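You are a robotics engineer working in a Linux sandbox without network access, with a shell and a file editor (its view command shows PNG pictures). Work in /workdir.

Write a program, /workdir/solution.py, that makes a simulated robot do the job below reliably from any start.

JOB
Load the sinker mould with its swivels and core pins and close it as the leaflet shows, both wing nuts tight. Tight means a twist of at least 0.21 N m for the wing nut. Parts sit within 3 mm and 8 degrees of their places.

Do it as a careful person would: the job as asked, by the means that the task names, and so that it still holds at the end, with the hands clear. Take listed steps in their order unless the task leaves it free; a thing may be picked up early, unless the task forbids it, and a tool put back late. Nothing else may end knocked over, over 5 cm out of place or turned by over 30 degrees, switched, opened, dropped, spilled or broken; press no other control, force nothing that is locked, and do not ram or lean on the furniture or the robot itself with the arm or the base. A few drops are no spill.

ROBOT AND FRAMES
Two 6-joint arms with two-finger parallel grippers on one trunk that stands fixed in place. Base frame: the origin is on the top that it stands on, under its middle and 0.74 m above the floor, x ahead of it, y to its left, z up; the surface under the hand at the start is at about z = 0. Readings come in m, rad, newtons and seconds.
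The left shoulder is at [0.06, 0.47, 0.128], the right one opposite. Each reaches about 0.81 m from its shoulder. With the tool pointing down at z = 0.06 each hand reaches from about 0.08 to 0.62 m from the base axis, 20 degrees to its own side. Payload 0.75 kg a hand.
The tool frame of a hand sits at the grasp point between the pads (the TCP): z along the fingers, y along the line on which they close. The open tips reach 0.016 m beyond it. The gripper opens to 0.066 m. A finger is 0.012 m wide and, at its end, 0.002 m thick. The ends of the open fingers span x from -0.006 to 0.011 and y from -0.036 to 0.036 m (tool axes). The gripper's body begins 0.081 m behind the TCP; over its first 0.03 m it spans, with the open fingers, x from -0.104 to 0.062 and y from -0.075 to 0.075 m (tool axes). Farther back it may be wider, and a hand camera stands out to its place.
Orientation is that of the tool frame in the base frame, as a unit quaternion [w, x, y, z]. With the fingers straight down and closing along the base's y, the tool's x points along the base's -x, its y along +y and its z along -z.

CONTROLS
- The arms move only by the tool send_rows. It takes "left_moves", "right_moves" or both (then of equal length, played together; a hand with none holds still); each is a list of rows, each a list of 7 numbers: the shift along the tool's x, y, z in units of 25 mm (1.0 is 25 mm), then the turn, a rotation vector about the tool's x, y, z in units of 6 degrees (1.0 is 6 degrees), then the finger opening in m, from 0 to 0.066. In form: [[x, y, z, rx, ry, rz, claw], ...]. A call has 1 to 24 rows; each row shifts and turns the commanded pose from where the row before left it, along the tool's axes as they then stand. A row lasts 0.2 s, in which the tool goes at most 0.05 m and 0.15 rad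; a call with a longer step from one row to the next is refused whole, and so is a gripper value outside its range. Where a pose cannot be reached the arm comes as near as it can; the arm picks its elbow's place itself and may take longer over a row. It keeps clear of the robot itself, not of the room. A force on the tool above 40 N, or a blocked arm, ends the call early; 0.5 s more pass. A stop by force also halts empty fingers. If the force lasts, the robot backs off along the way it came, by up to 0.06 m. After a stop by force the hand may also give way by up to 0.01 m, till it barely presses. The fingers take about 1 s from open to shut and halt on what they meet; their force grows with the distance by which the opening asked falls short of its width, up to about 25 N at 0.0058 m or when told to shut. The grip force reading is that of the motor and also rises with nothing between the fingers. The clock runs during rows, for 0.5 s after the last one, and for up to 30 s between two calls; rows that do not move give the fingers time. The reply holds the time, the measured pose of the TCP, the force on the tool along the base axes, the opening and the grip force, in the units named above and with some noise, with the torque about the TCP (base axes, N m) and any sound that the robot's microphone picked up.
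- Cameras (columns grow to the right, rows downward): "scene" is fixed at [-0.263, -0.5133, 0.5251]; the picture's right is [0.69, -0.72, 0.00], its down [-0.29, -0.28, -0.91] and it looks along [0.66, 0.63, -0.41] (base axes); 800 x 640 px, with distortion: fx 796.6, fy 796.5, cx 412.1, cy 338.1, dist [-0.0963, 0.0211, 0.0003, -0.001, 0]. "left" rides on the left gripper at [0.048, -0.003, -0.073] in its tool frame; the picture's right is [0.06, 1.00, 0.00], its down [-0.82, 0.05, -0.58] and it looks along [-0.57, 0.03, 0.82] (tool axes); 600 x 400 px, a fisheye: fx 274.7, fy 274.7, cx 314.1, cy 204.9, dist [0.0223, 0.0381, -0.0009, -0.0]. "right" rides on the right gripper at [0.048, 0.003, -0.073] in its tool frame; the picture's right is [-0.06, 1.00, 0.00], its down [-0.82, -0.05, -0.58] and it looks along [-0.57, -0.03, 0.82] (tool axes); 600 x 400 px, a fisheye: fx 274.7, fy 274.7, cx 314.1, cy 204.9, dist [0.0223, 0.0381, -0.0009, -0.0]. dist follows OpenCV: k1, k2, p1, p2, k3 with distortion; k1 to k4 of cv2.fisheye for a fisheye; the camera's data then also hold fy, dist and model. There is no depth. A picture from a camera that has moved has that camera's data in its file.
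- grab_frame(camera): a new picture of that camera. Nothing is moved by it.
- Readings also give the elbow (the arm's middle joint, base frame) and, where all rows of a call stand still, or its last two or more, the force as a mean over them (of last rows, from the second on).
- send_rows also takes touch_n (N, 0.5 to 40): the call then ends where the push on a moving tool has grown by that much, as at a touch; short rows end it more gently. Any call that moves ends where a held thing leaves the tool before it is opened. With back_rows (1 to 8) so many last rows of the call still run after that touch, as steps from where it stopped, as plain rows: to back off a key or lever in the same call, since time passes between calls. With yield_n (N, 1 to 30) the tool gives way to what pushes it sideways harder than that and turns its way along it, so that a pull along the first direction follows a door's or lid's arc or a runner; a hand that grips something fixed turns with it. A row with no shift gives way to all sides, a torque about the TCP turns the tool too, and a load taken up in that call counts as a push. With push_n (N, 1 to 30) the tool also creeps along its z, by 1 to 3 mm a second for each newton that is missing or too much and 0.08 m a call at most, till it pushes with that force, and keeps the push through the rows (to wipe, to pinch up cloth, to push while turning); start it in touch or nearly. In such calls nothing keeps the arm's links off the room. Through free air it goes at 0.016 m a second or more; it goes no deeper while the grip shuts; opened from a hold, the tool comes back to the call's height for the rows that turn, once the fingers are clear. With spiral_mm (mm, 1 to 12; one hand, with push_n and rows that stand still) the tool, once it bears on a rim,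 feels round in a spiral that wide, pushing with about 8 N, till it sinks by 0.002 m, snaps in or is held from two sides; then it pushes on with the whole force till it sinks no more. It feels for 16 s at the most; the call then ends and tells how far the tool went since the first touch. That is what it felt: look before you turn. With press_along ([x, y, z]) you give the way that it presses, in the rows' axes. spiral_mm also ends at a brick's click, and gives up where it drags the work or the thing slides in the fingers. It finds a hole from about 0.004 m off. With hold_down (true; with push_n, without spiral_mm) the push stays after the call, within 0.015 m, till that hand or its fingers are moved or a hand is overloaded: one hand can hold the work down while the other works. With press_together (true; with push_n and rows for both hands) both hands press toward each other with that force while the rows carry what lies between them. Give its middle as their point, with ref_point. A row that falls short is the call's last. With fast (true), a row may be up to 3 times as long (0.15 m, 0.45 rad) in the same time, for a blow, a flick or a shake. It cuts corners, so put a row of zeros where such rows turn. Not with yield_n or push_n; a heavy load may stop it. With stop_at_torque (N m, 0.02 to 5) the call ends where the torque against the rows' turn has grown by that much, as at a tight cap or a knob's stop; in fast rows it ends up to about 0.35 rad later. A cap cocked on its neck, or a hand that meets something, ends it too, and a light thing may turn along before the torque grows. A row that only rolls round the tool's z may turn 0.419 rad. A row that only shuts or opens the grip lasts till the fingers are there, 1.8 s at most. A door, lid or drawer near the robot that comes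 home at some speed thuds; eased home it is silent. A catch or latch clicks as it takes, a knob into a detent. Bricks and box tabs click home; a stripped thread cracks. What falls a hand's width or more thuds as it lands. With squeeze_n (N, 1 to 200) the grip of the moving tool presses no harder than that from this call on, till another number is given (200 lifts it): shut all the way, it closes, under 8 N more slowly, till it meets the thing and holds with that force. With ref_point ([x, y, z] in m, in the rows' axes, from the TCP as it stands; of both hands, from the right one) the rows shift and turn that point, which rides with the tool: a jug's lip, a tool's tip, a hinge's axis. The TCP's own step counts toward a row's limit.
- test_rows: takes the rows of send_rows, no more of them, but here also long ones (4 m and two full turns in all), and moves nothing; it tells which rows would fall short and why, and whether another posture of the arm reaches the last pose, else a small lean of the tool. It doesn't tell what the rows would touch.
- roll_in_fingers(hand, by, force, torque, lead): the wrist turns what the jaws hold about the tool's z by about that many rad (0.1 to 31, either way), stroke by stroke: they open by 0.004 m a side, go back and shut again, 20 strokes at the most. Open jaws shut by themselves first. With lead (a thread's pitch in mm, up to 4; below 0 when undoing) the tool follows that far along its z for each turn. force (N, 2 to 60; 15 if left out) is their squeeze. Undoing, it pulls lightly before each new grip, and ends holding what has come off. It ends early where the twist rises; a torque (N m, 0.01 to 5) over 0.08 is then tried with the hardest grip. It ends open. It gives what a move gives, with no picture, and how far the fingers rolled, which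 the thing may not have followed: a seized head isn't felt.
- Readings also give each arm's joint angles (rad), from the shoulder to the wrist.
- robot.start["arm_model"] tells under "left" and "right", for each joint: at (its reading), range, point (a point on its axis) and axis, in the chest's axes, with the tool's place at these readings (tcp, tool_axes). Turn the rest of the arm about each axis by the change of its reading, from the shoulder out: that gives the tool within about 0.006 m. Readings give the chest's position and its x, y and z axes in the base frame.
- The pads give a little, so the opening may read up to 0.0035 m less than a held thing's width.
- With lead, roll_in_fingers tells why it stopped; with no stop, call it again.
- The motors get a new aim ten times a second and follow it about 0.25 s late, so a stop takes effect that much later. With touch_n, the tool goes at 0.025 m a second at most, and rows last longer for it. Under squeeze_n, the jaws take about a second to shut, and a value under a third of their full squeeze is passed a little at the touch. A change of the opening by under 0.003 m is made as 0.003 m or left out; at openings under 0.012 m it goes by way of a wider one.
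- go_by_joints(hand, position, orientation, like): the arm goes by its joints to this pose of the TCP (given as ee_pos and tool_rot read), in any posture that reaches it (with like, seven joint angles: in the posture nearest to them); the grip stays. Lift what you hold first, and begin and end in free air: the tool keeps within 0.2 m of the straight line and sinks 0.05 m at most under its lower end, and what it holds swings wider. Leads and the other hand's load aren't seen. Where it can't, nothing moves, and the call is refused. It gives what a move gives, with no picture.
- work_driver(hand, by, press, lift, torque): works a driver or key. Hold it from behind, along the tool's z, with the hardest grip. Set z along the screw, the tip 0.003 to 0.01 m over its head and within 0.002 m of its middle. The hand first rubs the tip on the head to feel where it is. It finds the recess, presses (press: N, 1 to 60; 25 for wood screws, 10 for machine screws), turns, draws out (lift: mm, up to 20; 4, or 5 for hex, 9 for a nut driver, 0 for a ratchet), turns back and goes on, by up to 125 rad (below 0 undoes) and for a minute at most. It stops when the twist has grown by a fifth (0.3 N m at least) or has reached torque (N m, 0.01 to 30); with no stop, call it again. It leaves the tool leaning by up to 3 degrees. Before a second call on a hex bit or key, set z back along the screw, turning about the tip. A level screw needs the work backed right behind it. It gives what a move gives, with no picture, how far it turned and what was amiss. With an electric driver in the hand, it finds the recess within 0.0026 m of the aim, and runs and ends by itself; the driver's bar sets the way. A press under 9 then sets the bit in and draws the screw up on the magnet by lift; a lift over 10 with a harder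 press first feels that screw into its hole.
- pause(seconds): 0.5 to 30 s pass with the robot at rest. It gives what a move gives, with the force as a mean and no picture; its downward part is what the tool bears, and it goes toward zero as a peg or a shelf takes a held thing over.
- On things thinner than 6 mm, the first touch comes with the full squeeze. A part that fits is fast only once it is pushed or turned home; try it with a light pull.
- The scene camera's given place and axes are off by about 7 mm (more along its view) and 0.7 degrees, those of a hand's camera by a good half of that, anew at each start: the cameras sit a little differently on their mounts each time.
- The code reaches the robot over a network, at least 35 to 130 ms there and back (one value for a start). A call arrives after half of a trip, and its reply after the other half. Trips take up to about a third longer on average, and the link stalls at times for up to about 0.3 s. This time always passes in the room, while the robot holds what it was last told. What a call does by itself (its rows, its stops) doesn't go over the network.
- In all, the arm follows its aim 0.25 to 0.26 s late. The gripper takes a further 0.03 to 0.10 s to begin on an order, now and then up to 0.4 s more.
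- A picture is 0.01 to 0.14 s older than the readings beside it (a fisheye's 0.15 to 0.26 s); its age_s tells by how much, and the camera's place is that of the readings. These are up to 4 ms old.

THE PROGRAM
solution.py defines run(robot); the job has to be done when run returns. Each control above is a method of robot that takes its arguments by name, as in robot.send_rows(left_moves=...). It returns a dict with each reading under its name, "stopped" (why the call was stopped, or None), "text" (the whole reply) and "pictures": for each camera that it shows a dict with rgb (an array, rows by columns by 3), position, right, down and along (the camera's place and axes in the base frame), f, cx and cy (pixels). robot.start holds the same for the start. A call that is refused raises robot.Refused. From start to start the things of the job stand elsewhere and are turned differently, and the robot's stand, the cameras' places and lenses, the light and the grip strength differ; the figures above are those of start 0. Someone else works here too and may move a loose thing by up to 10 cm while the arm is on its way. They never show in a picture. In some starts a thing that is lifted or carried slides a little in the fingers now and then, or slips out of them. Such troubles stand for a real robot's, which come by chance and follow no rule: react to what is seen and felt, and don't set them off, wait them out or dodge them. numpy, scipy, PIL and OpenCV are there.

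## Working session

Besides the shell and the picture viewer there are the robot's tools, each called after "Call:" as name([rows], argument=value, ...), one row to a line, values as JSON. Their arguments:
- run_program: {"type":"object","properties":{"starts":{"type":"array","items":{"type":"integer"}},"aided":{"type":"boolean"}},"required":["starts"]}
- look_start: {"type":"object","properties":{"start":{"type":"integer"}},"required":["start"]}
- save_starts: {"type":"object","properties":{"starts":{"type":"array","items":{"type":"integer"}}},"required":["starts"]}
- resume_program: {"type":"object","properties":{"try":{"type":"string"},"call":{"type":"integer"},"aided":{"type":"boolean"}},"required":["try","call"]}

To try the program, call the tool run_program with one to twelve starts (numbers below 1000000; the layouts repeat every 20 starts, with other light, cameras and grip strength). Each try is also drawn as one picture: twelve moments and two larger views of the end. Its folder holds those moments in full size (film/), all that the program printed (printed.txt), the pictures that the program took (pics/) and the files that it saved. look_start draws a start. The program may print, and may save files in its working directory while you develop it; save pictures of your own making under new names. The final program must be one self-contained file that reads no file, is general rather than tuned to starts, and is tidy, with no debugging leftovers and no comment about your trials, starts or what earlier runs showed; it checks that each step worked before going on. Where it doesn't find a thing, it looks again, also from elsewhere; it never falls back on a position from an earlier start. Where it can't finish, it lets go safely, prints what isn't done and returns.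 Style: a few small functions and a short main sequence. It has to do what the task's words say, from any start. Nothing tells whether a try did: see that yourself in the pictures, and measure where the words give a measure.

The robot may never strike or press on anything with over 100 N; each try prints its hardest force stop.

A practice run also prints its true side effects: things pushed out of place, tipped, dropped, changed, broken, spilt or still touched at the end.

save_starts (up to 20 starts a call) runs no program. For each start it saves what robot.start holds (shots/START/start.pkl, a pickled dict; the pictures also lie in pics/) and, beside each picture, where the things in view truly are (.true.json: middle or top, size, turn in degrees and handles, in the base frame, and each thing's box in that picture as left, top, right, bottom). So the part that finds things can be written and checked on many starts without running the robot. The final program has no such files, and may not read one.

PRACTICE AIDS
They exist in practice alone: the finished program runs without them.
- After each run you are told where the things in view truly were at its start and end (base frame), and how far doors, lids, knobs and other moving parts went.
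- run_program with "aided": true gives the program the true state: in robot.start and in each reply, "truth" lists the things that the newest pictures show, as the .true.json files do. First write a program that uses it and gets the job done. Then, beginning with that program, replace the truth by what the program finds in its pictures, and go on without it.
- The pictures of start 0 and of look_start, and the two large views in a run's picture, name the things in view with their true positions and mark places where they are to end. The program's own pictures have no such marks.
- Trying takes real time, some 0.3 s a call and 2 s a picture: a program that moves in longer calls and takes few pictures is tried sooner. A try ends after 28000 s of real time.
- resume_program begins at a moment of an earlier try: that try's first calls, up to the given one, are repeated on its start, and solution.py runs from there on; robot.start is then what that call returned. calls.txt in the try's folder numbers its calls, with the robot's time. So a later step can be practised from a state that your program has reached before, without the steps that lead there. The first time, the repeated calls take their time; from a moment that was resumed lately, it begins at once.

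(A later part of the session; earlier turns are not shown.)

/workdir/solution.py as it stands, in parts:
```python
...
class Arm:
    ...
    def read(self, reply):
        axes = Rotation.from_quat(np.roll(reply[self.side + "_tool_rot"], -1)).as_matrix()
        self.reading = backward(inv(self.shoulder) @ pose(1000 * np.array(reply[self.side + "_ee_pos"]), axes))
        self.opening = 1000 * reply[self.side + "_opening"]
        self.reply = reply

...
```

```bash
cd /workdir; cp solution.py /tmp/solution_final1.py; grep -n "PAD_X *=\|PAD_X,.*=" src/*.py | head -3; grep -n "def take_over" -A10 src/50_arm.py
cat > dev/probe_twist.py <<'EOF'
import numpy as np
PAD_X = 3.1
def run(robot):
    def nuts():
        r = robot.grab_frame(camera="right")
        t = r.get("truth") or []
        t = t.get("things", t) if isinstance(t, dict) else t
        return [x for x in t if "wing" in str(x)]
    def tw(r):
        from scipy.spatial.transform import Rotation as R
        q = r["right_tool_rot"]; z = R.from_quat([*q[1:], q[0]]).as_matrix()[:, 2]
        return -z @ np.array(r["right_wrist_torque"])
    s = robot.start
    print("start", round(tw(s), 3), s["right_opening"], s["right_joint angles"][-1])
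    print(str(nuts())[:700])
    def turn():
        out = []
        for x in nuts():
            out.append({k: v for k, v in x.items() if "turn" in k or k == "middle"} if isinstance(x, dict) else str(x)[:120])
        return out
    for i in range(16):
        r = robot.send_rows(right_moves=[[0, 0, 0, 0, 0, np.degrees(0.04) / 6, 0.0]], ref_point=[PAD_X / 1000, 0, 0])
        print(i, round(tw(r), 3), r["right_opening"], r["right_joint angles"][-1], r["stopped"], turn())
        if tw(r) > 0.7:
            break
    robot.send_rows(right_moves=[[0, 0, 0, 0, 0, -1.0, 0.0]], ref_point=[PAD_X / 1000, 0, 0])
    robot.send_rows(right_moves=[[0, 0, 0, 0, 0, 0, 0.06]])
    robot.send_rows(right_moves=[[0, 0, 0, 0, 0, -1.4, 0.06]] * 5)
    print("free", [round(tw(robot.send_rows(right_moves=[[0, 0, 0, 0, 0, np.degrees(0.04) / 6, 0.06]])), 3) for _ in range(10)])
EOF
```

```text
src/25_kinds.py:5:PAD_X, TIP_Z = 3.4, 14.6
69:    def take_over(self):
70-        """Sets the motors' aim afresh, to where the arm is."""
71-        self.aim = self.aim_for(self.joints)
72-        T = self.shoulder @ forward(self.aim)
73-        position, orientation = T[:3, 3] / 1000, np.roll(Rotation.from_matrix(T[:3, :3]).as_quat(), 1)
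74-        with suppress(self.robot.Refused):
75-            self.read(self.robot.go_by_joints(hand=self.side, position=position.tolist(), orientation=orientation.tolist()))
76-
77-    def play(self, aims, **options):
78-        """Plays joint aims, a row for each; tells whether they ran to their end."""
79-        poses = forward(np.vstack([self.aim, aims]))
```

```bash
cd /workdir; sed -i 's/PAD_X = 3.1/PAD_X = 3.4/' dev/probe_twist.py; cp dev/probe_twist.py solution.py; python3 -c "import ast;ast.parse(open('solution.py').read())"
```

```text
(no output)
```

Call:
resume_program(try="046_start232", call=1378, aided=true)

```text
start 232: the program ran to its end; ended at 2435 s after 46 calls; force stops 0; side effects: none; picture: runs/047_start232/film.png
truly, at the start (base frame, m): locating dowel middle [0.445, 0.34, 0.035], turned -90.0 degrees; locating dowel middle [0.445, 0.3, 0.035], turned -90.0 degrees; barrel swivel middle [0.275, 0.265, 0.03], turned -90.0 degrees; barrel swivel middle [0.275, 0.22, 0.03], turned -90.0 degrees; barrel swivel middle [0.275, 0.175, 0.03], turned -90.0 degrees; core pin middle [0.289, -0.155, 0.031], turned -90.0 degrees; core pin middle [0.289, -0.2, 0.031], turned -90.0 degrees; core pin middle [0.289, -0.245, 0.031], turned -90.0 degrees; upper mould half middle [0.37, 0.265, 0.047], turned -90.0 degrees; sprue plate middle [0.455, -0.245, 0.03], turned -90.0 degrees; spacer collar middle [0.352, -0.149, 0.023], turned -117.0 degrees; spacer collar middle [0.415, -0.147, 0.023], turned -13.0 degrees; wing nut middle [0.519, -0.323, 0.012], turned -27.0 degrees; wing nut middle [0.333, -0.334, 0.023], turned -76.0 degrees; lower mould half middle [0.393, 0.01, 0.049], turned -90.0 degrees; mould project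 board middle [0.36, 0.01, 0.017], turned -90.0 degrees
truly, at the end (base frame, m): locating dowel middle [0.426, -0.088, 0.038], turned 146.0 degrees; barrel swivel middle [0.374, 0.08, 0.037], turned -91.0 degrees; barrel swivel middle [0.373, 0.052, 0.037], turned -91.0 degrees; barrel swivel middle [0.373, 0.024, 0.037], turned -91.0 degrees; core pin middle [0.396, -0.004, 0.036], turned -91.0 degrees; core pin middle [0.396, -0.032, 0.036], turned -91.0 degrees; core pin middle [0.396, -0.06, 0.036], turned -91.0 degrees; upper mould half middle [0.41, 0.01, 0.059], turned -91.0 degrees; sprue plate middle [0.403, 0.01, 0.056], turned -91.0 degrees; spacer collar middle [0.401, -0.088, 0.064], turned -175.0 degrees; spacer collar middle [0.404, 0.108, 0.064], turned -44.0 degrees; wing nut middle [0.404, 0.108, 0.077], turned 159.0 degrees; wing nut middle [0.401, -0.088, 0.077], turned 142.0 degrees; lower mould half middle [0.393, 0.01, 0.049], turned -91.0 degrees; mould project board middle [0.36, 0.01, 0.017], turned -90.0 degrees; mould leaflet middle [0.636, -0.011, 0.133], turned -89.0 degrees
start -0.11 0.0122 1.478
[{'name': 'wing nut', 'centre': [0.403, 0.108, 0.077], 'size': [0.031, 0.014, 0.017], 'yaw': 160.0, 'tilt': 0, 'foot_top_z': [0.069, 0.086]}, {'name': 'wing nut', 'centre': [0.403, -0.088, 0.078], 'size': [0.031, 0.014, 0.017], 'yaw': 170.0, 'tilt': 0, 'foot_top_z': [0.069, 0.086]}]
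0 0.289 0.0122 1.492 None [{}, {}]
1 0.258 0.0122 1.538 None [{}, {}]
2 0.386 0.0126 1.576 None [{}, {}]
3 0.383 0.0126 1.613 None [{}, {}]
4 0.406 0.0126 1.648 None [{}, {}]
5 0.444 0.0126 1.695 None [{}, {}]
6 0.466 0.0126 1.731 None [{}, {}]
7 0.555 0.0126 1.768 None [{}, {}]
8 0.536 0.0126 1.81 None [{}, {}]
9 0.574 0.0126 1.845 None [{}, {}]
10 0.563 0.0129 1.887 None [{}, {}]
11 0.581 0.0129 1.925 None [{}, {}]
12 0.581 0.0129 1.963 None [{}, {}]
13 0.664 0.0129 2.004 None [{}, {}]
14 0.693 0.0129 2.042 None [{}, {}]
15 0.693 0.0129 2.082 None [{}, {}]
free [np.float64(0.099), np.float64(0.089), np.float64(0.108), np.float64(0.152), np.float64(0.13), np.float64(0.129), np.float64(0.122), np.float64(0.142), np.float64(0.098), np.float64(0.118)]
```

```bash
cd /workdir; cp /tmp/solution_final1.py solution.py; md5sum solution.py
```

```text
144dbbf0da901a7bb238c291a75bfd7e  solution.py
```

```bash
cd /workdir; ls runs/046_start238/pics | head -400 | tr '\n' ' ' | cut -c1-2500; echo; ls runs/046_start238/film; sed -n 1,30p dev/mont.py
```

```text
000_left.json 000_left.png 000_right.json 000_right.png 000_scene.json 000_scene.png 004_left.json 004_left.png 008_left.json 008_left.png 011_left.json 011_left.png 016_right.json 016_right.png 019_right.json 019_right.png 023_right.json 023_right.png 027_right.json 027_right.png 029_right.json 029_right.png 032_right.json 032_right.png 034_right.json 034_right.png 036_right.json 036_right.png 039_right.json 039_right.png 043_left.json 043_left.png 045_left.json 045_left.png 047_left.json 047_left.png 050_left.json 050_left.png 052_left.json 052_left.png 055_left.json 055_left.png 059_left.json 059_left.png 061_left.json 061_left.png 064_left.json 064_left.png 066_left.json 066_left.png 070_right.json 070_right.png 072_right.json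 072_right.png 075_right.json 075_right.png 077_right.json 077_right.png 081_left.json 081_left.png 084_left.json 084_left.png 098_left.json 098_left.png 101_left.json 101_left.png 103_left.json 103_left.png 1143_left.json 1143_left.png 1145_left.json 1145_left.png 132_left.json 132_left.png 134_left.json 134_left.png 137_left.json 137_left.png 140_left.json 140_left.png 152_left.json 152_left.png 154_left.json 154_left.png 156_left.json 156_left.png 167_left.json 167_left.png 169_left.json 169_left.png 171_left.json 171_left.png 186_left.json 186_left.png 188_left.json 188_left.png 191_left.json 191_left.png 194_left.json 194_left.png 207_left.json 207_left.png 209_left.json 209_left.png 211_left.json 211_left.png 228_left.json 228_left.png 230_left.json 230_left.png 232_left.json 232_left.png 236_left.json 236_left.png 248_left.json 248_left.png 250_left.json 250_left.png 253_left.json 253_left.png 277_left.json 277_left.png 279_left.json 279_left.png 282_left.json 282_left.png 286_left.json 286_left.png 297_left.json 297_left.png 299_left.json 299_left.png 301_left.json 301_left.png 313_left.json 313_left.png 315_left.json 315_left.png 317_left.json 317_left.png 320_left.json 320_left.png 333_left.json 333_left.png 335_left.json 335_left.png 337_left.json 337_left.png 350_left.json 350_left.png 352_left.json 352_left.png 355_left.json 355_left.png 358_left.json 358_left.png 372_left.json 372_left.png 374_left.json 374_left.png 376_left.json 376_left.png 378_left.json 378_left.png 393_left.json 393_left.png 395_left.json 395_left.png 397_left.json 397_left.png 400_left.json 400_left.png 415_left.json 415_left.png 417_left.json 417_left.png 419_left.json 419_left.png 434_left.json 434_left.png 436_left.json 436_left.png 440_right

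00_0s.png
01_55s.png
02_127s.png
03_221s.png
04_310s.png
05_426s.png
06_587s.png
07_805s.png
08_1047s.png
09_1291s.png
10_1514s.png
11_1700s.png
import sys,glob,os
from PIL import Image,ImageDraw
def mont(files,out,cols=3,scale=1.0,crop=None,rot=False):
    ims=[]
    for f in files:
        im=Image.open(f).convert('RGB')
        if crop: im=im.crop(crop)
        if rot: im=im.rotate(180)
        im=im.resize((int(im.width*scale),int(im.height*scale)),Image.BICUBIC)
        ImageDraw.Draw(im).text((3,3),os.path.basename(f),fill=(255,255,0)); ims.append(im)
    w=max(i.width for i in ims);h=max(i.height for i in ims)
    W=Image.new('RGB',(w*min(cols,len(ims)),h*((len(ims)+cols-1)//cols)))
    for i,im in enumerate(ims): W.paste(im,((i%cols)*w,(i//cols)*h))
    W.save(out)
if __name__=='__main__':
    import argparse
    a=argparse.ArgumentParser();a.add_argument('f',nargs='+');a.add_argument('-o',default='/tmp/a.png');a.add_argument('-c',type=int,default=3);a.add_argument('-s',type=float,default=1);a.add_argument('-x');a.add_argument('-r',action='store_true')
    a=a.parse_args();mont(a.f,a.o,a.c,a.s,tuple(map(int,a.x.split(','))) if a.x else None,a.r)
```

View /workdir/runs/046_start238/film.png

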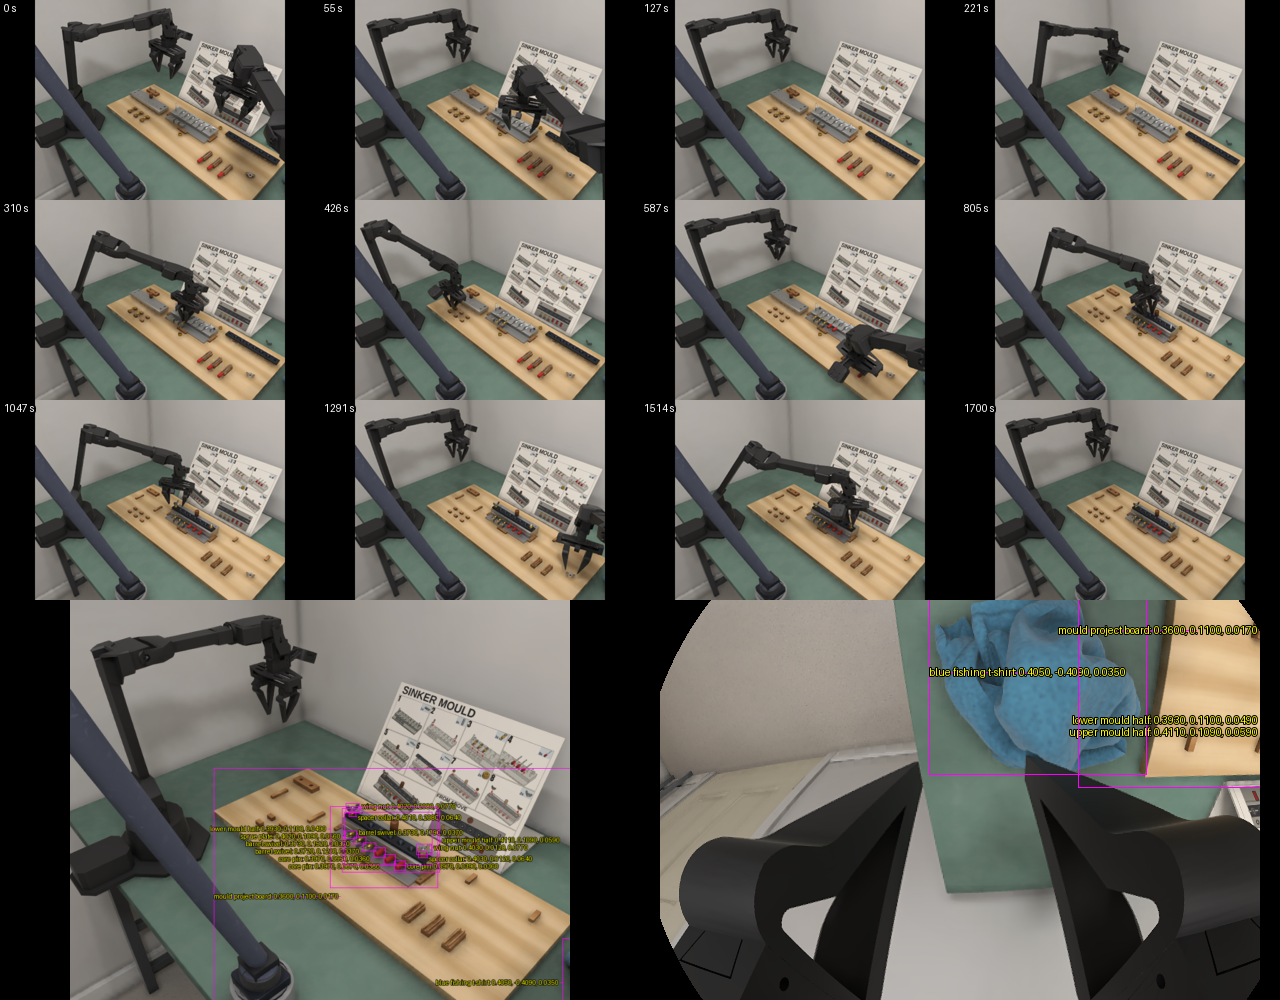

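```bash
cd /workdir; ls runs/046_start238/pics/*.png | xargs -n1 basename | sort -n | awk -F_ '$1>=520 && $1<=700' | tr '\n' ' '; python3 dev/mont.py $(ls runs/046_start238/pics/{154,156,419,434,436}_left.png) $(ls runs/046_start238/pics/*.png | awk -F'pics/' '{split($2,a,"_"); if (a[1]+0>=590 && a[1]+0<=660 && a[2]=="left.png") print}' | head -4) -r -c 3 -s 0.75 -o /tmp/a.png
```

```text
520_left.png 522_left.png 538_left.png 552_left.png 554_left.png 557_right.png 561_right.png 573_right.png 575_right.png 577_right.png 579_right.png 592_right.png 594_right.png 598_left.png 601_left.png 613_left.png 615_left.png 617_left.png 627_left.png 636_left.png 638_left.png 640_left.png 643_left.png 655_left.png 657_left.png 659_left.png 684_left.png 686_left.png 688_left.png 691_left.png 
```

View /tmp/a.png

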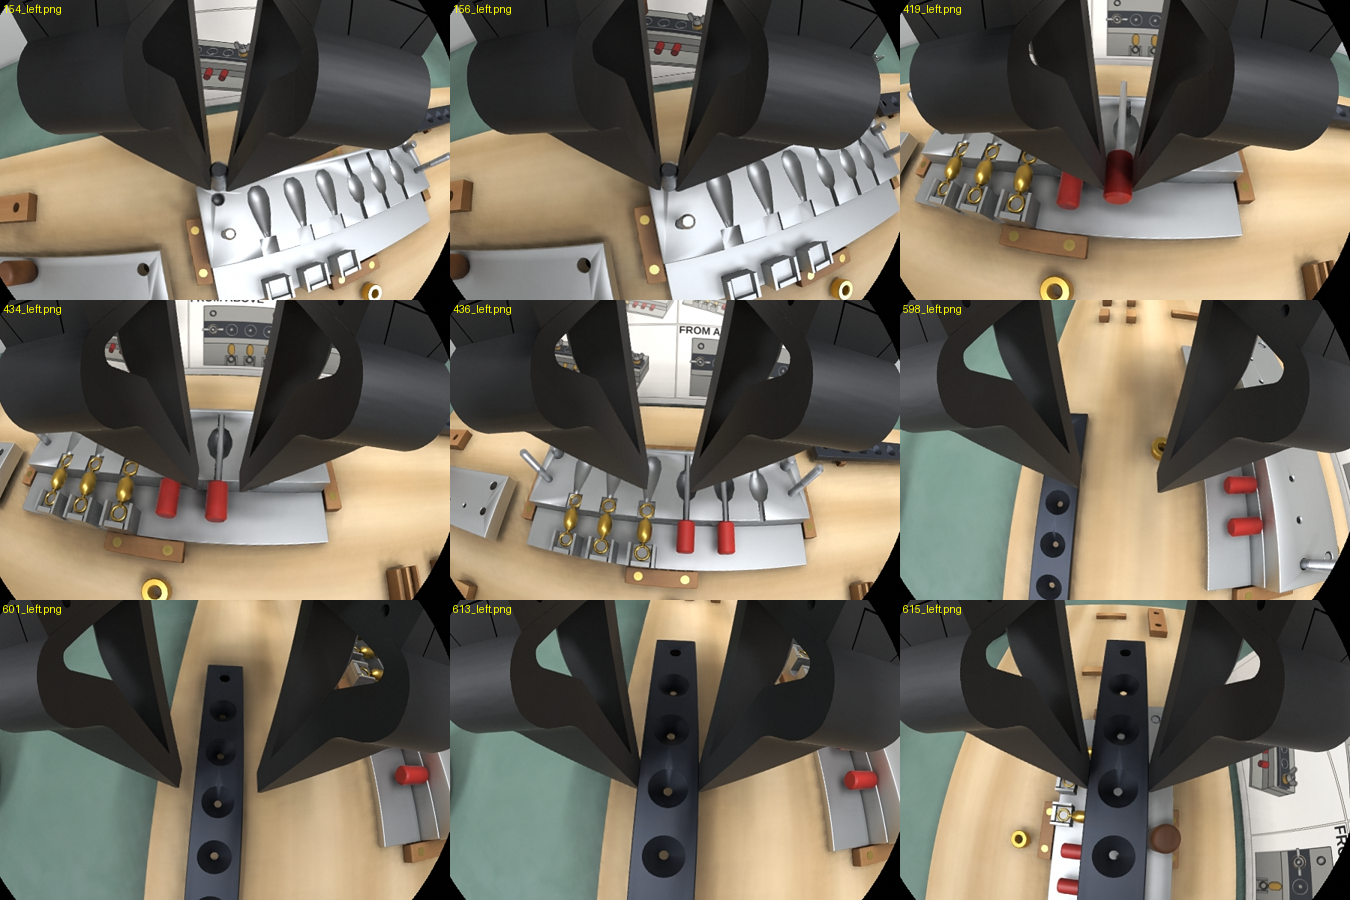

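```bash
cd /workdir; python3 dev/mont.py $(ls runs/046_start238/pics/{186,188,207,615,617,638}_left.png) -r -c 3 -s 0.75 -o /tmp/a.png
```

```text
(no output)
```

View /tmp/a.png

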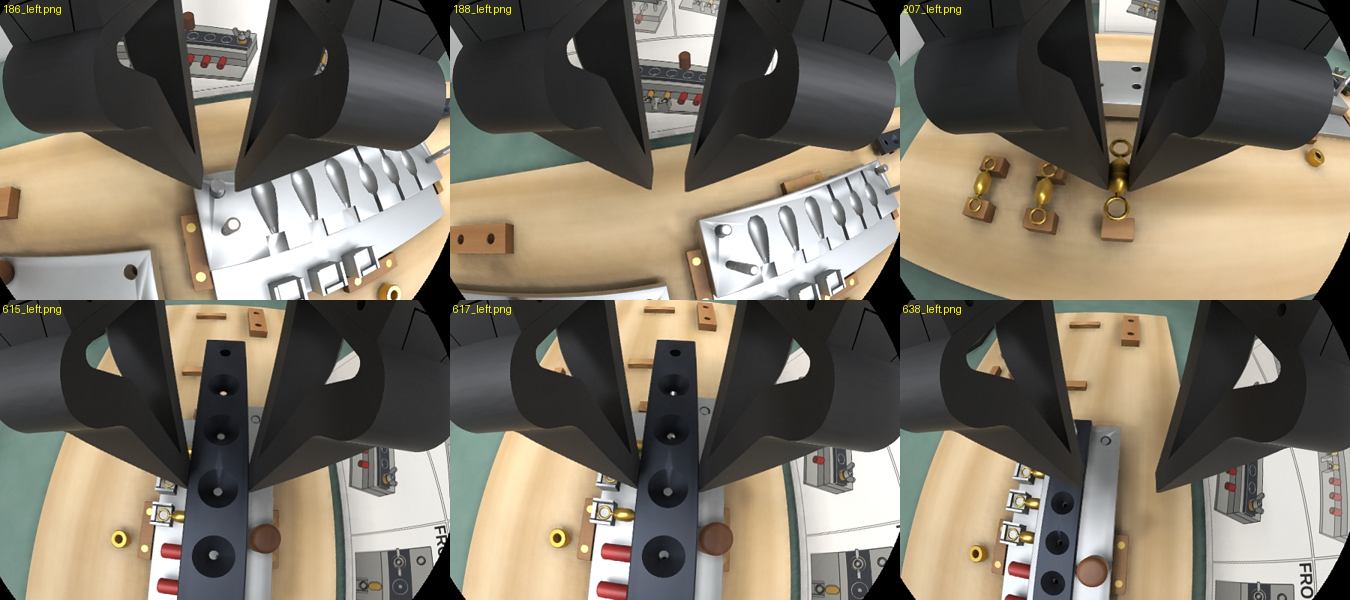

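```bash
cd /workdir; cat src/67_search.py; awk '$2<640 && $4=="grab_frame" {printf "%s:%d ", $1, $2}' runs/046_start232/calls.txt; ls runs/046_start232/pics/*.png | xargs -n1 basename | sort -n | head -80 | tr '\n' ' '
```

```text
STATIONS = np.array([(x, y) for k, y in enumerate((-340, -140, 60, 260)) for x in (-90, 30, 150)[::(-1) ** k]])
TUMBLED = twists(np.c_[np.zeros((1500, 3)), Rotation.random(1500, random_state=0).as_rotvec()])


def missing(parts):
    return [part for part in parts if part.pose is None]


def showing(pictures, place):
    """The two nearest of the pictures that show a place."""
    some = [p for p in pictures if sample(cv2.erode(p.clear, np.ones((11, 11))), p.project(place[None]))[0]]
    return sorted(some, key=lambda p: np.linalg.norm(p.camera[:3, 3] - place))[:2]


def is_new(cell, place, room=11):
    """Whether no known part lies within so many mm of this place."""
    known = [apply(part.pose, part.kind.landmark) for part in cell.parts if part.pose is not None]
    return np.linalg.norm(known - place, axis=1).min() > room


def best_match(cell, parts, place, pictures, ground, tumbled=False):
    """The share of edges, the pose and the one of the missing parts that suit the pictures of a place best."""
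    kinds = {part.kind: part for part in missing(parts) if pictures}
    finds = [(*recognise(cell, kind, place, pictures, ground, TUMBLED if tumbled else kind.lying), part)
             for kind, part in kinds.items()]
    finds = [(share, T, part) for share, T, part in finds if is_new(cell, apply(T, part.kind.landmark))]
    return max(finds, key=lambda find: find[0], default=(0, None, None))


def identify(cell, parts, place, ground, tumbled):
    """Takes a close look at a place, and gives what lies there to one of the missing parts, if it is one."""
    distance = 45 if abs(place[1]) < cell.extent - 30 else 100
    pictures = cell.inspect(place, distance, 2)
    share, T, part = best_match(cell, parts, place, pictures, ground, tumbled)
    if RECOGNISED < share < 0.7:
        more = [unexplained(cell, picture) for picture in cell.inspect(place, distance, 2, Y)]
        _, share = refit(part.kind.shape, T, more, pose(T[:3, 3]), (1, 1, 1, 2, 2, 3), cell.things())
        pictures += more
    if share > RECOGNISED:
        part.pose = T
        if find_part(cell, part, pictures) < 0:
            part.pose = None
        else:
            cell.extent = max(cell.extent, abs(T[1, 3]))


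def find_leaflet(cell, pictures):
    T = scan(LEAFLET, STAY, pictures, STAY, (14, 120, 0, 0, 0, 0), cell.things())
    T, share = refit(LEAFLET, T, pictures, shift(172) @ T, (3, 3, 0.5, 0.2, 1, 1), cell.things())
    if share > SEEN:
        cell.leaflet = [T]


def survey(cell, parts, stations, thorough, hints=()):
    """Looks down from the stations and follows up what shows there as parts at rest; if thorough, then as lying anyhow."""
    pictures = [picture for x, y in stations for picture in cell.inspect((x, y, BOARD_TOP), 130)]
    if len(cell.leaflet) > 1 and len(pictures) > 2:
        find_leaflet(cell, pictures)
    ground = cell.ground()
    places = [*hints, *oddities(cell, pictures, ground)]
    inside = [place for place in places if abs(place[1]) < cell.extent]
    beyond = [place for place in places if abs(place[1]) >= cell.extent]
    for place in inside[:25] + beyond[:15]:
        if is_new(cell, place):
            share, T, part = best_match(cell, parts, place, showing(pictures, place), ground)
            if share > RECOGNISED + 0.03:
                identify(cell, parts, apply(T, part.kind.landmark), ground, False)
    for place in [place for place in inside if thorough and is_new(cell, place, 22)][:8]:
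        if missing(parts) and is_new(cell, place):
            identify(cell, parts, place, ground, True)


def search(cell, parts):
    """Looks all over the table for the parts whose places are not known, again and from elsewhere if need be."""
    for offset, thorough in ((0, False), (-40, True), (25, True)):
        if missing(parts):
            survey(cell, parts, STATIONS + offset, thorough)


def find_again(cell, part):
    """Looks for a part where it was last seen; the less plainly it shows there, the farther round it looks too."""
    spare, old = 0, None
    if part.last_seen is not None:
        place = apply(part.last_seen, part.kind.landmark)
        pictures = cell.inspect(place, 45, 2)
        part.pose = part.last_seen
        spare = find_part(cell, part, pictures)
        if spare < 0.25:
            old, part.pose = part.pose, None
            survey(cell, [part], place[:2] + [(-45, -45), (45, 45)], True, [place])
    if spare < 0.1:
        search(cell, [part])
    if part.pose is None:
        if spare <= 0:
            raise Failure(f"a {part.kind.name} is not to be seen")
        part.pose = old
4:3 7:5 10:7 14:23 17:25 20:27 23:47 25:51 27:53 29:56 31:59 33:61 35:65 37:68 40:77 42:79 44:82 46:85 49:100 51:102 53:113 55:115 57:126 59:128 62:165 64:167 67:205 69:209 71:212 73:215 75:217 77:220 79:222 81:225 83:227 86:235 88:237 90:240 93:275 95:277 97:282 99:283 101:303 103:305 106:327 108:329 112:360 114:362 117:388 119:390 121:412 123:414 125:440 127:442 129:466 131:468 133:472 135:474 137:496 139:500 141:502 143:505 145:507 147:510 150:518 152:521 154:523 156:526 158:528 160:532 163:570 165:572 167:603 169:604 171:623 173:625 000_left.png 000_right.png 000_scene.png 004_left.png 008_left.png 011_left.png 016_right.png 019_right.png 023_right.png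 027_right.png 030_right.png 032_right.png 035_right.png 037_right.png 040_right.png 042_right.png 045_right.png 049_left.png 051_left.png 054_left.png 056_left.png 060_right.png 063_right.png 066_right.png 068_right.png 071_right.png 073_right.png 077_left.png 079_left.png 083_right.png 085_right.png 088_right.png 090_right.png 092_right.png 094_right.png 096_right.png 099_right.png 101_right.png 104_left.png 107_left.png 109_left.png 113_right.png 115_right.png 117_right.png 119_right.png 122_right.png 124_right.png 128_left.png 130_left.png 135_right.png 137_right.png 141_right.png 143_right.png 146_right.png 148_right.png 151_right.png 153_right.png 156_right.png 158_right.png 160_right.png 162_right.png 165_right.png 167_right.png 169_right.png 171_right.png 173_right.png 175_right.png 178_left.png 180_left.png 183_left.png 185_left.png 187_left.png 189_left.png 193_right.png 195_right.png 198_right.png 200_right.png 202_right.png 204_right.png 207_right.png 
```

```bash
cd /workdir; python3 dev/mont.py $(ls runs/046_start232/pics/{113,115,117,119,122,124,135,137,141,143,146,148,151,153,156,158,193,195,198,200}_right.png) -r -c 5 -s 0.48 -o /tmp/a.png
```

```text
(no output)
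```

View /tmp/a.png

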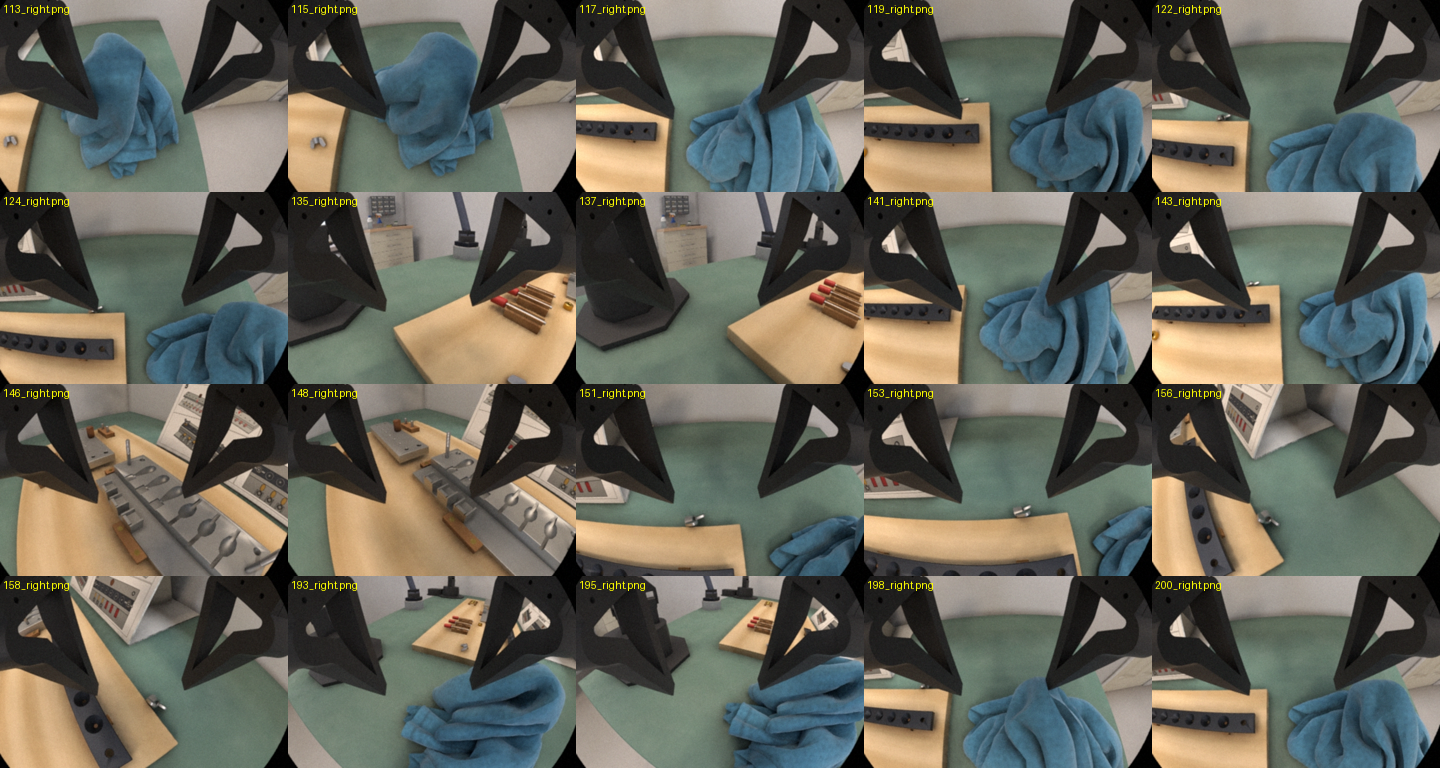

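```bash
cd /workdir; ls runs/046_start232/pics/*.png | xargs -n1 basename | sort -n | sed -n 76,100p | tr '\n' ' '; python3 dev/mont.py $(ls runs/046_start232/pics/*.png | awk -F'pics/' '{split($2,a,"_"); if (a[1]+0>=201 && a[1]+0<=262) print}' | head -20) -r -c 5 -s 0.48 -o /tmp/a.png; cat src/65_sight.py
```

```text
198_right.png 200_right.png 202_right.png 204_right.png 207_right.png 209_right.png 211_right.png 213_right.png 216_right.png 218_right.png 221_left.png 224_left.png 235_left.png 237_left.png 239_left.png 248_left.png 250_left.png 253_right.png 256_right.png 268_right.png 271_right.png 273_right.png 299_right.png 301_right.png 303_right.png 

# ------------------------------------------------------------- finding parts

SEEN = 0.4          # the share of a part's edges that shows it to be there
RECOGNISED = 0.48   # the like for a part whose place is not known
GLIMPSED = 0.27     # the like for a part that has been felt to go in


def refit(shape, T, pictures, frame, sigma, others=(), start=None):
    """Refines a pose T in pictures; sigma is its doubt along and about the axes of frame."""
    moved = frame if start is None else start @ inv(T) @ frame
    for reaches in ((4, 3), (2, 1.5, 1.5)):
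        views = []
        for picture in pictures:
            points, tangents = visible_edges(picture, [(shape, moved @ inv(frame) @ T)],
                                             list(others) + picture.fingers, picture.frame)
            views.append((picture, apply(inv(moved), points), tangents @ moved[:3, :3]))
        moved, share = fit_edges(views, moved, sigma, reaches, prior=frame)
    change = twist(untwist(inv(T) @ moved @ inv(frame) @ T))
    return T @ change @ twist(np.r_[0, 0, 0, -shape.axis * (shape.axis @ untwist(change)[3:])]), share


def agreement(shape, T, pictures, others=()):
    """The share of the shape's edges that the pictures show when it is left at T."""
    return refit(shape, T, pictures, T, np.full(6, 0.01), others)[1]


def rate(shape, T, pictures, motions, others=(), blur=1.5):
    """How well the shape suits the pictures after each of several small motions from T."""
    scores, count = np.zeros(len(motions)), 0
    for picture in pictures:
        points, tangents = visible_edges(picture, [(shape, T)], list(others) + picture.fingers, picture.frame)
        some = np.random.default_rng(0).permutation(len(points))[:100]
        if len(some) > 5:
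            scores += len(some) * edge_score(picture, points[some], tangents[some], motions, blur, picture.frame)
            count += len(some)
    return scores / (count + 10)


def scan(shape, T, pictures, frame, spans, others=()):
    """The pose on a grid around T that suits the pictures best; spans are mm along and degrees about frame's axes."""
    lever = np.linalg.norm(apply(inv(frame) @ T, shape.points), axis=1).mean()
    spans, steps = np.r_[spans[:3], np.radians(spans[3:])], np.r_[1, 1, 1, np.full(3, 1 / lever)]
    grid = np.stack(np.meshgrid(*[np.arange(-n, n + 1) for n in spans // steps]), -1).reshape(-1, 6) * steps
    motions = frame @ twists(grid) @ inv(frame)
    scores = rate(shape, T, pictures, motions, others) * (1 - 0.05 * np.linalg.norm(grid / (spans + 1e-9), axis=1))
    return motions[scores.argmax()] @ T


def settle(kind, T, terrain):
    """T, made exact if the part seems to rest on a level surface in one of its usual ways."""
    outline = apply(T, kind.shape.skin)
    ground = terrain.height(outline).max()
    rest = max(products(kind.rests, kind.alike), key=lambda rest: rest[2, :3] @ T[2, :3])
    up = T[:3, :3] @ rest[2, :3]
    settled = pose((*T[:2, 3], ground + rest[2, 3]), twist(np.r_[0, 0, 0, np.cross(up, Z)])[:3, :3] @ T[:3, :3])
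    feet = apply(settled, kind.shape.skin[apply(rest, kind.shape.skin)[:, 2] < 1])
    is_near = abs(outline[:, 2].min() - ground) < 3 and angle(up, Z) < 12
    return settled if is_near and np.all(terrain.height(feet) > ground - 1) else T


def expectation(cell, part):
    """Poses to look for a part round, how far to scan from them, its doubt after that, and the share that shows it."""
    kind, T = part.kind, part.pose
    if kind.entry < 4 or np.hypot(*(T - part.goal)[:2, 3]) > 4:
        spans = (4, 4, 0, 0, 0, 0 if abs(kind.shape.axis @ T[2, :3]) > 0.9 else 8)
        tilt = 0.1 if kind.weight and angle(T[:3, 2], Z) < 1.5 else 1.5
        return [settle(kind, T, cell.ground(part))], spans, (2, 2, 0.6, tilt, tilt, 5), SEEN
    if kind is NUT:
        return [part.goal @ turn(Z, a) for a in range(0, 180, 30)], (0, 0, 7, 0, 0, 15), (0.6, 0.6, 1.5, 3, 3, 8), SEEN
    heights = np.arange(3, np.clip(T[2, 3] - part.goal[2, 3], 0, kind.entry) + 4, 8)
    return [shift(z=z) @ part.goal for z in heights], (0, 0, 4, 0, 0, 0), (0.4, 0.4, 1.5, 1, 1, 1), GLIMPSED


def find_part(cell, part, pictures):
    """Refines the pose of a part that lies about where it is thought to; gives the share of edges to spare."""
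    shape, others, fits = part.kind.shape, cell.things(part), []
    guesses, spans, sigma, needed = expectation(cell, part)
    for T in guesses:
        T = scan(shape, T, pictures, pose(T[:3, 3]), spans, others)
        fits.append(refit(shape, T, pictures, pose(T[:3, 3]), sigma, others))
    part.pose, share = max(fits, key=lambda fit: fit[1])
    return share - needed


def see_held(arm, pictures, slid=False):
    """Where the part sits in the fingers, and the share of edges that agree, if it has slid or if it has not."""
    shape = arm.part.kind.shape
    if slid:
        start = scan(shape, arm.held, pictures, pose(PAD), (0, 0, 9, 0, 20, 0))
        return refit(shape, arm.held, pictures, pose(PAD), (1.5, 0.4, 4, 1.5, 10, 1.5), start=start)
    ray = unit((PAD - arm.gauge.mount[:3, 3]) * (1, 0, 1))
    return refit(shape, arm.held, pictures, pose(PAD, np.c_[np.cross(Y, ray), Y, ray]), (1.5, 0.4, 0.15, 2, 4, 2))


def has_slid(arm, pictures):
    """Whether the pictures show the held part clearly better elsewhere in the fingers than where it was."""
    known = len(arm.views) > len(pictures)
    share = agreement(arm.part.kind.shape, arm.held, pictures) if known else see_held(arm, pictures)[1]
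    return share < 0.7 and see_held(arm, pictures, True)[1] > max(share + 0.15, 0.5)


def oddness(cell, picture):
    """For each pixel, how much the edges round it run all ways without a known thing to explain them."""
    gx, gy = (g / picture.light[..., None] for g in picture.gradient(1.2))
    things = cell.things()
    weight = (picture.clear & ~picture.cover(things[3:] + cell.obstacles, 2)) / (0.002 + (gx ** 2 + gy ** 2).sum(2))
    weight *= 1 - 0.5 * picture.cover(things[1:3], 2)
    xx, xy, yy = (cv2.GaussianBlur((a * b).sum(2) * weight, (0, 0), 6) for a, b in ((gx, gx), (gx, gy), (gy, gy)))
    return (xx + yy) / 2 - np.hypot((xx - yy) / 2, xy)


def oddities(cell, pictures, terrain):
    """The places where the pictures show something unknown, the plainest first."""
    spots, places = [], []
    for picture in pictures:
        odd = oddness(cell, picture)
        for row, column in zip(*np.nonzero((odd >= cv2.dilate(odd, np.ones((19, 19)))) & (odd > 0.08))):
            ray = picture.camera[:3, 3] + np.arange(40, 400)[:, None] * picture.rays([column, row])
            met = ray[ray[:, 2] < terrain.height(ray) + 6]
            if len(met) and np.all(np.abs(met[0, :2]) < (280, 560)):
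                spots.append((odd[row, column], met[0]))
    for _, place in sorted(spots, key=lambda spot: -spot[0]):
        if all(np.linalg.norm(place - other) > 14 for other in places):
            places.append(place)
    return places


def unexplained(cell, picture):
    """A copy of the picture in which the edges of known things count for nothing."""
    rest = copy(picture)
    rest.frame = picture.frame.copy()
    for pixel in picture.project(visible_edges(picture, cell.things(), picture.fingers, picture.frame)[0]):
        cv2.circle(rest.frame, pixel.round().astype(int).tolist(), 2, 0, -1)
    return rest


def home_in(cell, kind, guesses, pictures):
    """The best share of edges and pose that the rough guesses lead to; a heavy part is taken to lie about level."""
    tilt, things = 1 if kind.weight else 6, cell.things()
    for _ in range(3):
        guesses = [refit(kind.shape, T, pictures, pose(apply(T, kind.landmark)), (3, 3, 1.5, tilt, tilt, 10), things)[0]
                   for T in guesses]
    pictures = [unexplained(cell, picture) for picture in pictures]
    return max(((agreement(kind.shape, T, pictures, things), T) for T in guesses), key=lambda fit: fit[0])


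def recognise(cell, kind, place, pictures, terrain, attitudes):
    """The share of edges and the pose with which a part of this kind near place suits the pictures best."""
    shape, outline, guesses = kind.shape, kind.shape.skin, []
    offsets = np.array([(x, y, 0) for x in np.arange(-12, 13, 2.0) for y in np.arange(-12, 13, 2.0)])
    for T in attitudes:
        T = pose(place - apply(T, kind.landmark)) @ T
        points = apply(T, outline) + offsets[:, None]
        drops = (points[..., 2] - terrain.height(points, worn=True)).min(1)
        motions = twists(np.c_[offsets - np.outer(drops, Z), 0 * offsets])
        scores = rate(shape, T, pictures, motions, blur=2.0)
        guesses.append((scores.max(), motions[scores.argmax()] @ T))
    best = sorted(guesses, key=lambda guess: -guess[0])[:2 + int(np.sqrt(len(guesses)))]
    _, T = home_in(cell, kind, [T for _, T in best], pictures)
    return home_in(cell, kind, [T @ shift(y=y) for y in (0, *kind.repeats)], pictures)
```

View /tmp/a.png

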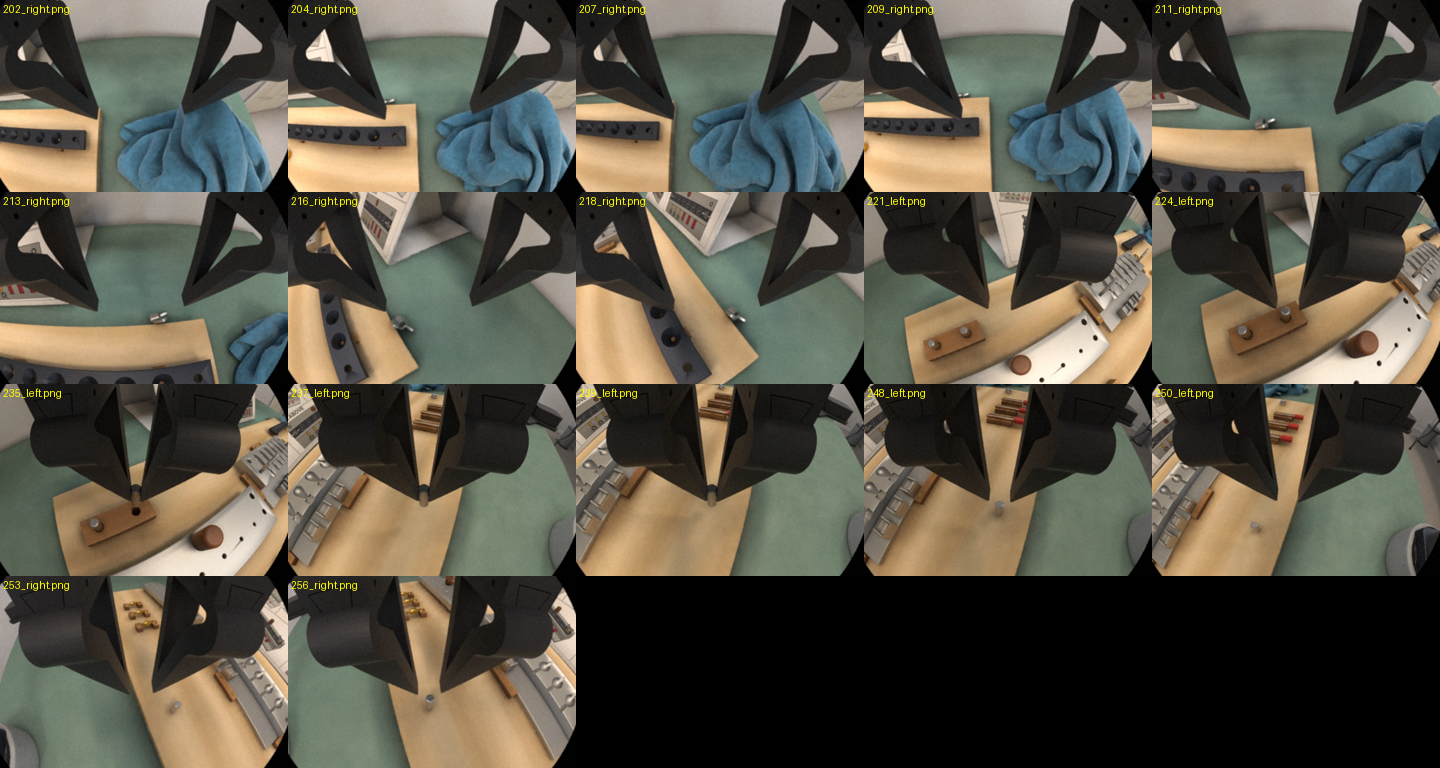

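```bash
cd /workdir; python3 - <<'EOF'
import glob
for d in sorted(glob.glob('runs/045_*')+glob.glob('runs/046_*')):
    L=[l.split() for l in open(d+'/calls.txt')]
    t=[float(l[1]) for l in L]
    out=[]
    for i,l in enumerate(L):
        if l[3]=='go_by_joints':
            seq=[]
            for j in range(i-1,min(i+14,len(L))):
                if L[j][3]=='grab_frame': break
                seq.append(('G' if L[j][3]=='go_by_joints' else '')+'%.1f'%(t[j]-t[j-1]))
            out.append('  %s@%d: '%(l[0],t[i])+' '.join(seq))
    print(d); print('\n'.join(out))
EOF
```

```text
runs/045_start200
  1@0: 4.4 G-1756.6 1.3 1.0
  11@17: 
  858@1242: 4.5 G0.8 0.7 0.8 0.7 0.8 1.3 2.6
  1154@1744: 2.5 G0.7 0.8 0.7 0.8 1.3 2.8
runs/045_start202
  1@0: 3.8 G-1882.7 1.4 0.9
  11@16: 
  1022@1466: 5.5 G0.8 0.9 0.7 0.8 1.4 2.5
  1255@1870: 8.0 G0.8 0.7 0.8 0.8 0.7 1.4 2.6
runs/045_start206
  1@0: 4.1 G-1836.2 1.4 1.0
  11@20: 
  924@1424: 4.2 G0.8 1.0 0.9 0.8 1.8 2.6
  1148@1823: 6.0 G0.8 1.0 0.8 0.8 1.4 2.6
runs/045_start213
  1@0: 3.6 G-2000.1 1.3 1.0
  11@18: 
  531@721: 2.5 G0.8 1.0 2.4 3.3
  974@1434: 2.4 G0.7 0.8 0.7 0.8 0.7 1.4 2.7
  1306@1987: 8.0 G0.7 0.8 0.7 0.8 0.7 0.7 1.4 2.5
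runs/045_start214
  1@0: 3.9 G-1891.1 1.5 1.0
  11@19: 
  953@1475: 3.8 G0.9 0.8 1.0 0.9 1.4 2.7
  1170@1878: 7.0 G0.8 0.9 0.8 0.8 1.5 2.7
runs/045_start219
  1@0: 3.8 G-1863.9 1.6 1.0
  11@20: 
  930@1331: 4.9 G0.8 0.7 0.8 0.8 1.4 2.6
  1176@1700: 1.5 G0.8 1.4 5.4 0.9 0.8 1.4 7.8 1.0 1.4 5.0 0.8 1.4 6.3 1.4
  1230@1852: 6.4 G0.8 0.7 0.8 0.8 1.4 2.6
runs/046_start223
  1@0: 3.7 G-1884.2 1.3 1.0
  11@17: 
  1012@1422: 5.9 G0.7 0.8 0.7 0.9 1.3 2.6
  1279@1869: 7.0 G0.8 0.7 0.7 0.8 0.7 0.8 0.8 0.8 2.1 2.6
runs/046_start225
  1@0: 4.0 G-1580.8 1.4 1.1
  11@20: 
  799@1227: 6.1 G0.8 0.8 0.9 0.8 1.4 2.6
  975@1567: 8.2 G0.8 0.9 0.8 0.8 0.8 1.5 2.8
runs/046_start227
  1@0: 3.8 G-1998.9 1.9 0.9
  11@17: 
  973@1406: 6.7 G0.8 0.8 0.9 0.8 0.7 1.4 2.6
  1372@1982: 7.7 G0.7 0.8 0.8 0.8 0.9 0.8 0.7 0.8 0.8 1.8 2.6
runs/046_start232
  1@0: 3.8 G-2418.5 1.6 0.9
  11@21: 
  1181@2042: 5.1 G0.8 0.7 0.8 0.8 1.4 2.5
  1309@2230: 1.7 G0.8 0.7 0.8 0.9 1.4 5.3 1.0 0.8 0.7 1.4 8.2 1.4 5.4 1.0
  1374@2406: 7.7 G0.8 0.7 0.8 0.8 0.8 1.3 2.6
runs/046_start237
  1@0: 3.6 G-1950.1 1.4 1.0
  11@22: 
  876@1175: 1.9 G0.8 1.0 2.6 2.4
  1085@1579: 4.3 G0.9 0.8 0.8 0.8 1.5 2.6
  1260@1937: 9.0 G0.8 0.9 0.8 0.8 1.0 1.4 2.6
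runs/046_start238
  1@0: 4.6 G-1699.3 1.4 0.9
  11@17: 
  860@1265: 5.3 G0.8 0.8 0.8 0.8 1.3 2.6
  1078@1685: 2.7 G0.8 0.9 0.8 0.7 0.8 1.4 2.8
```

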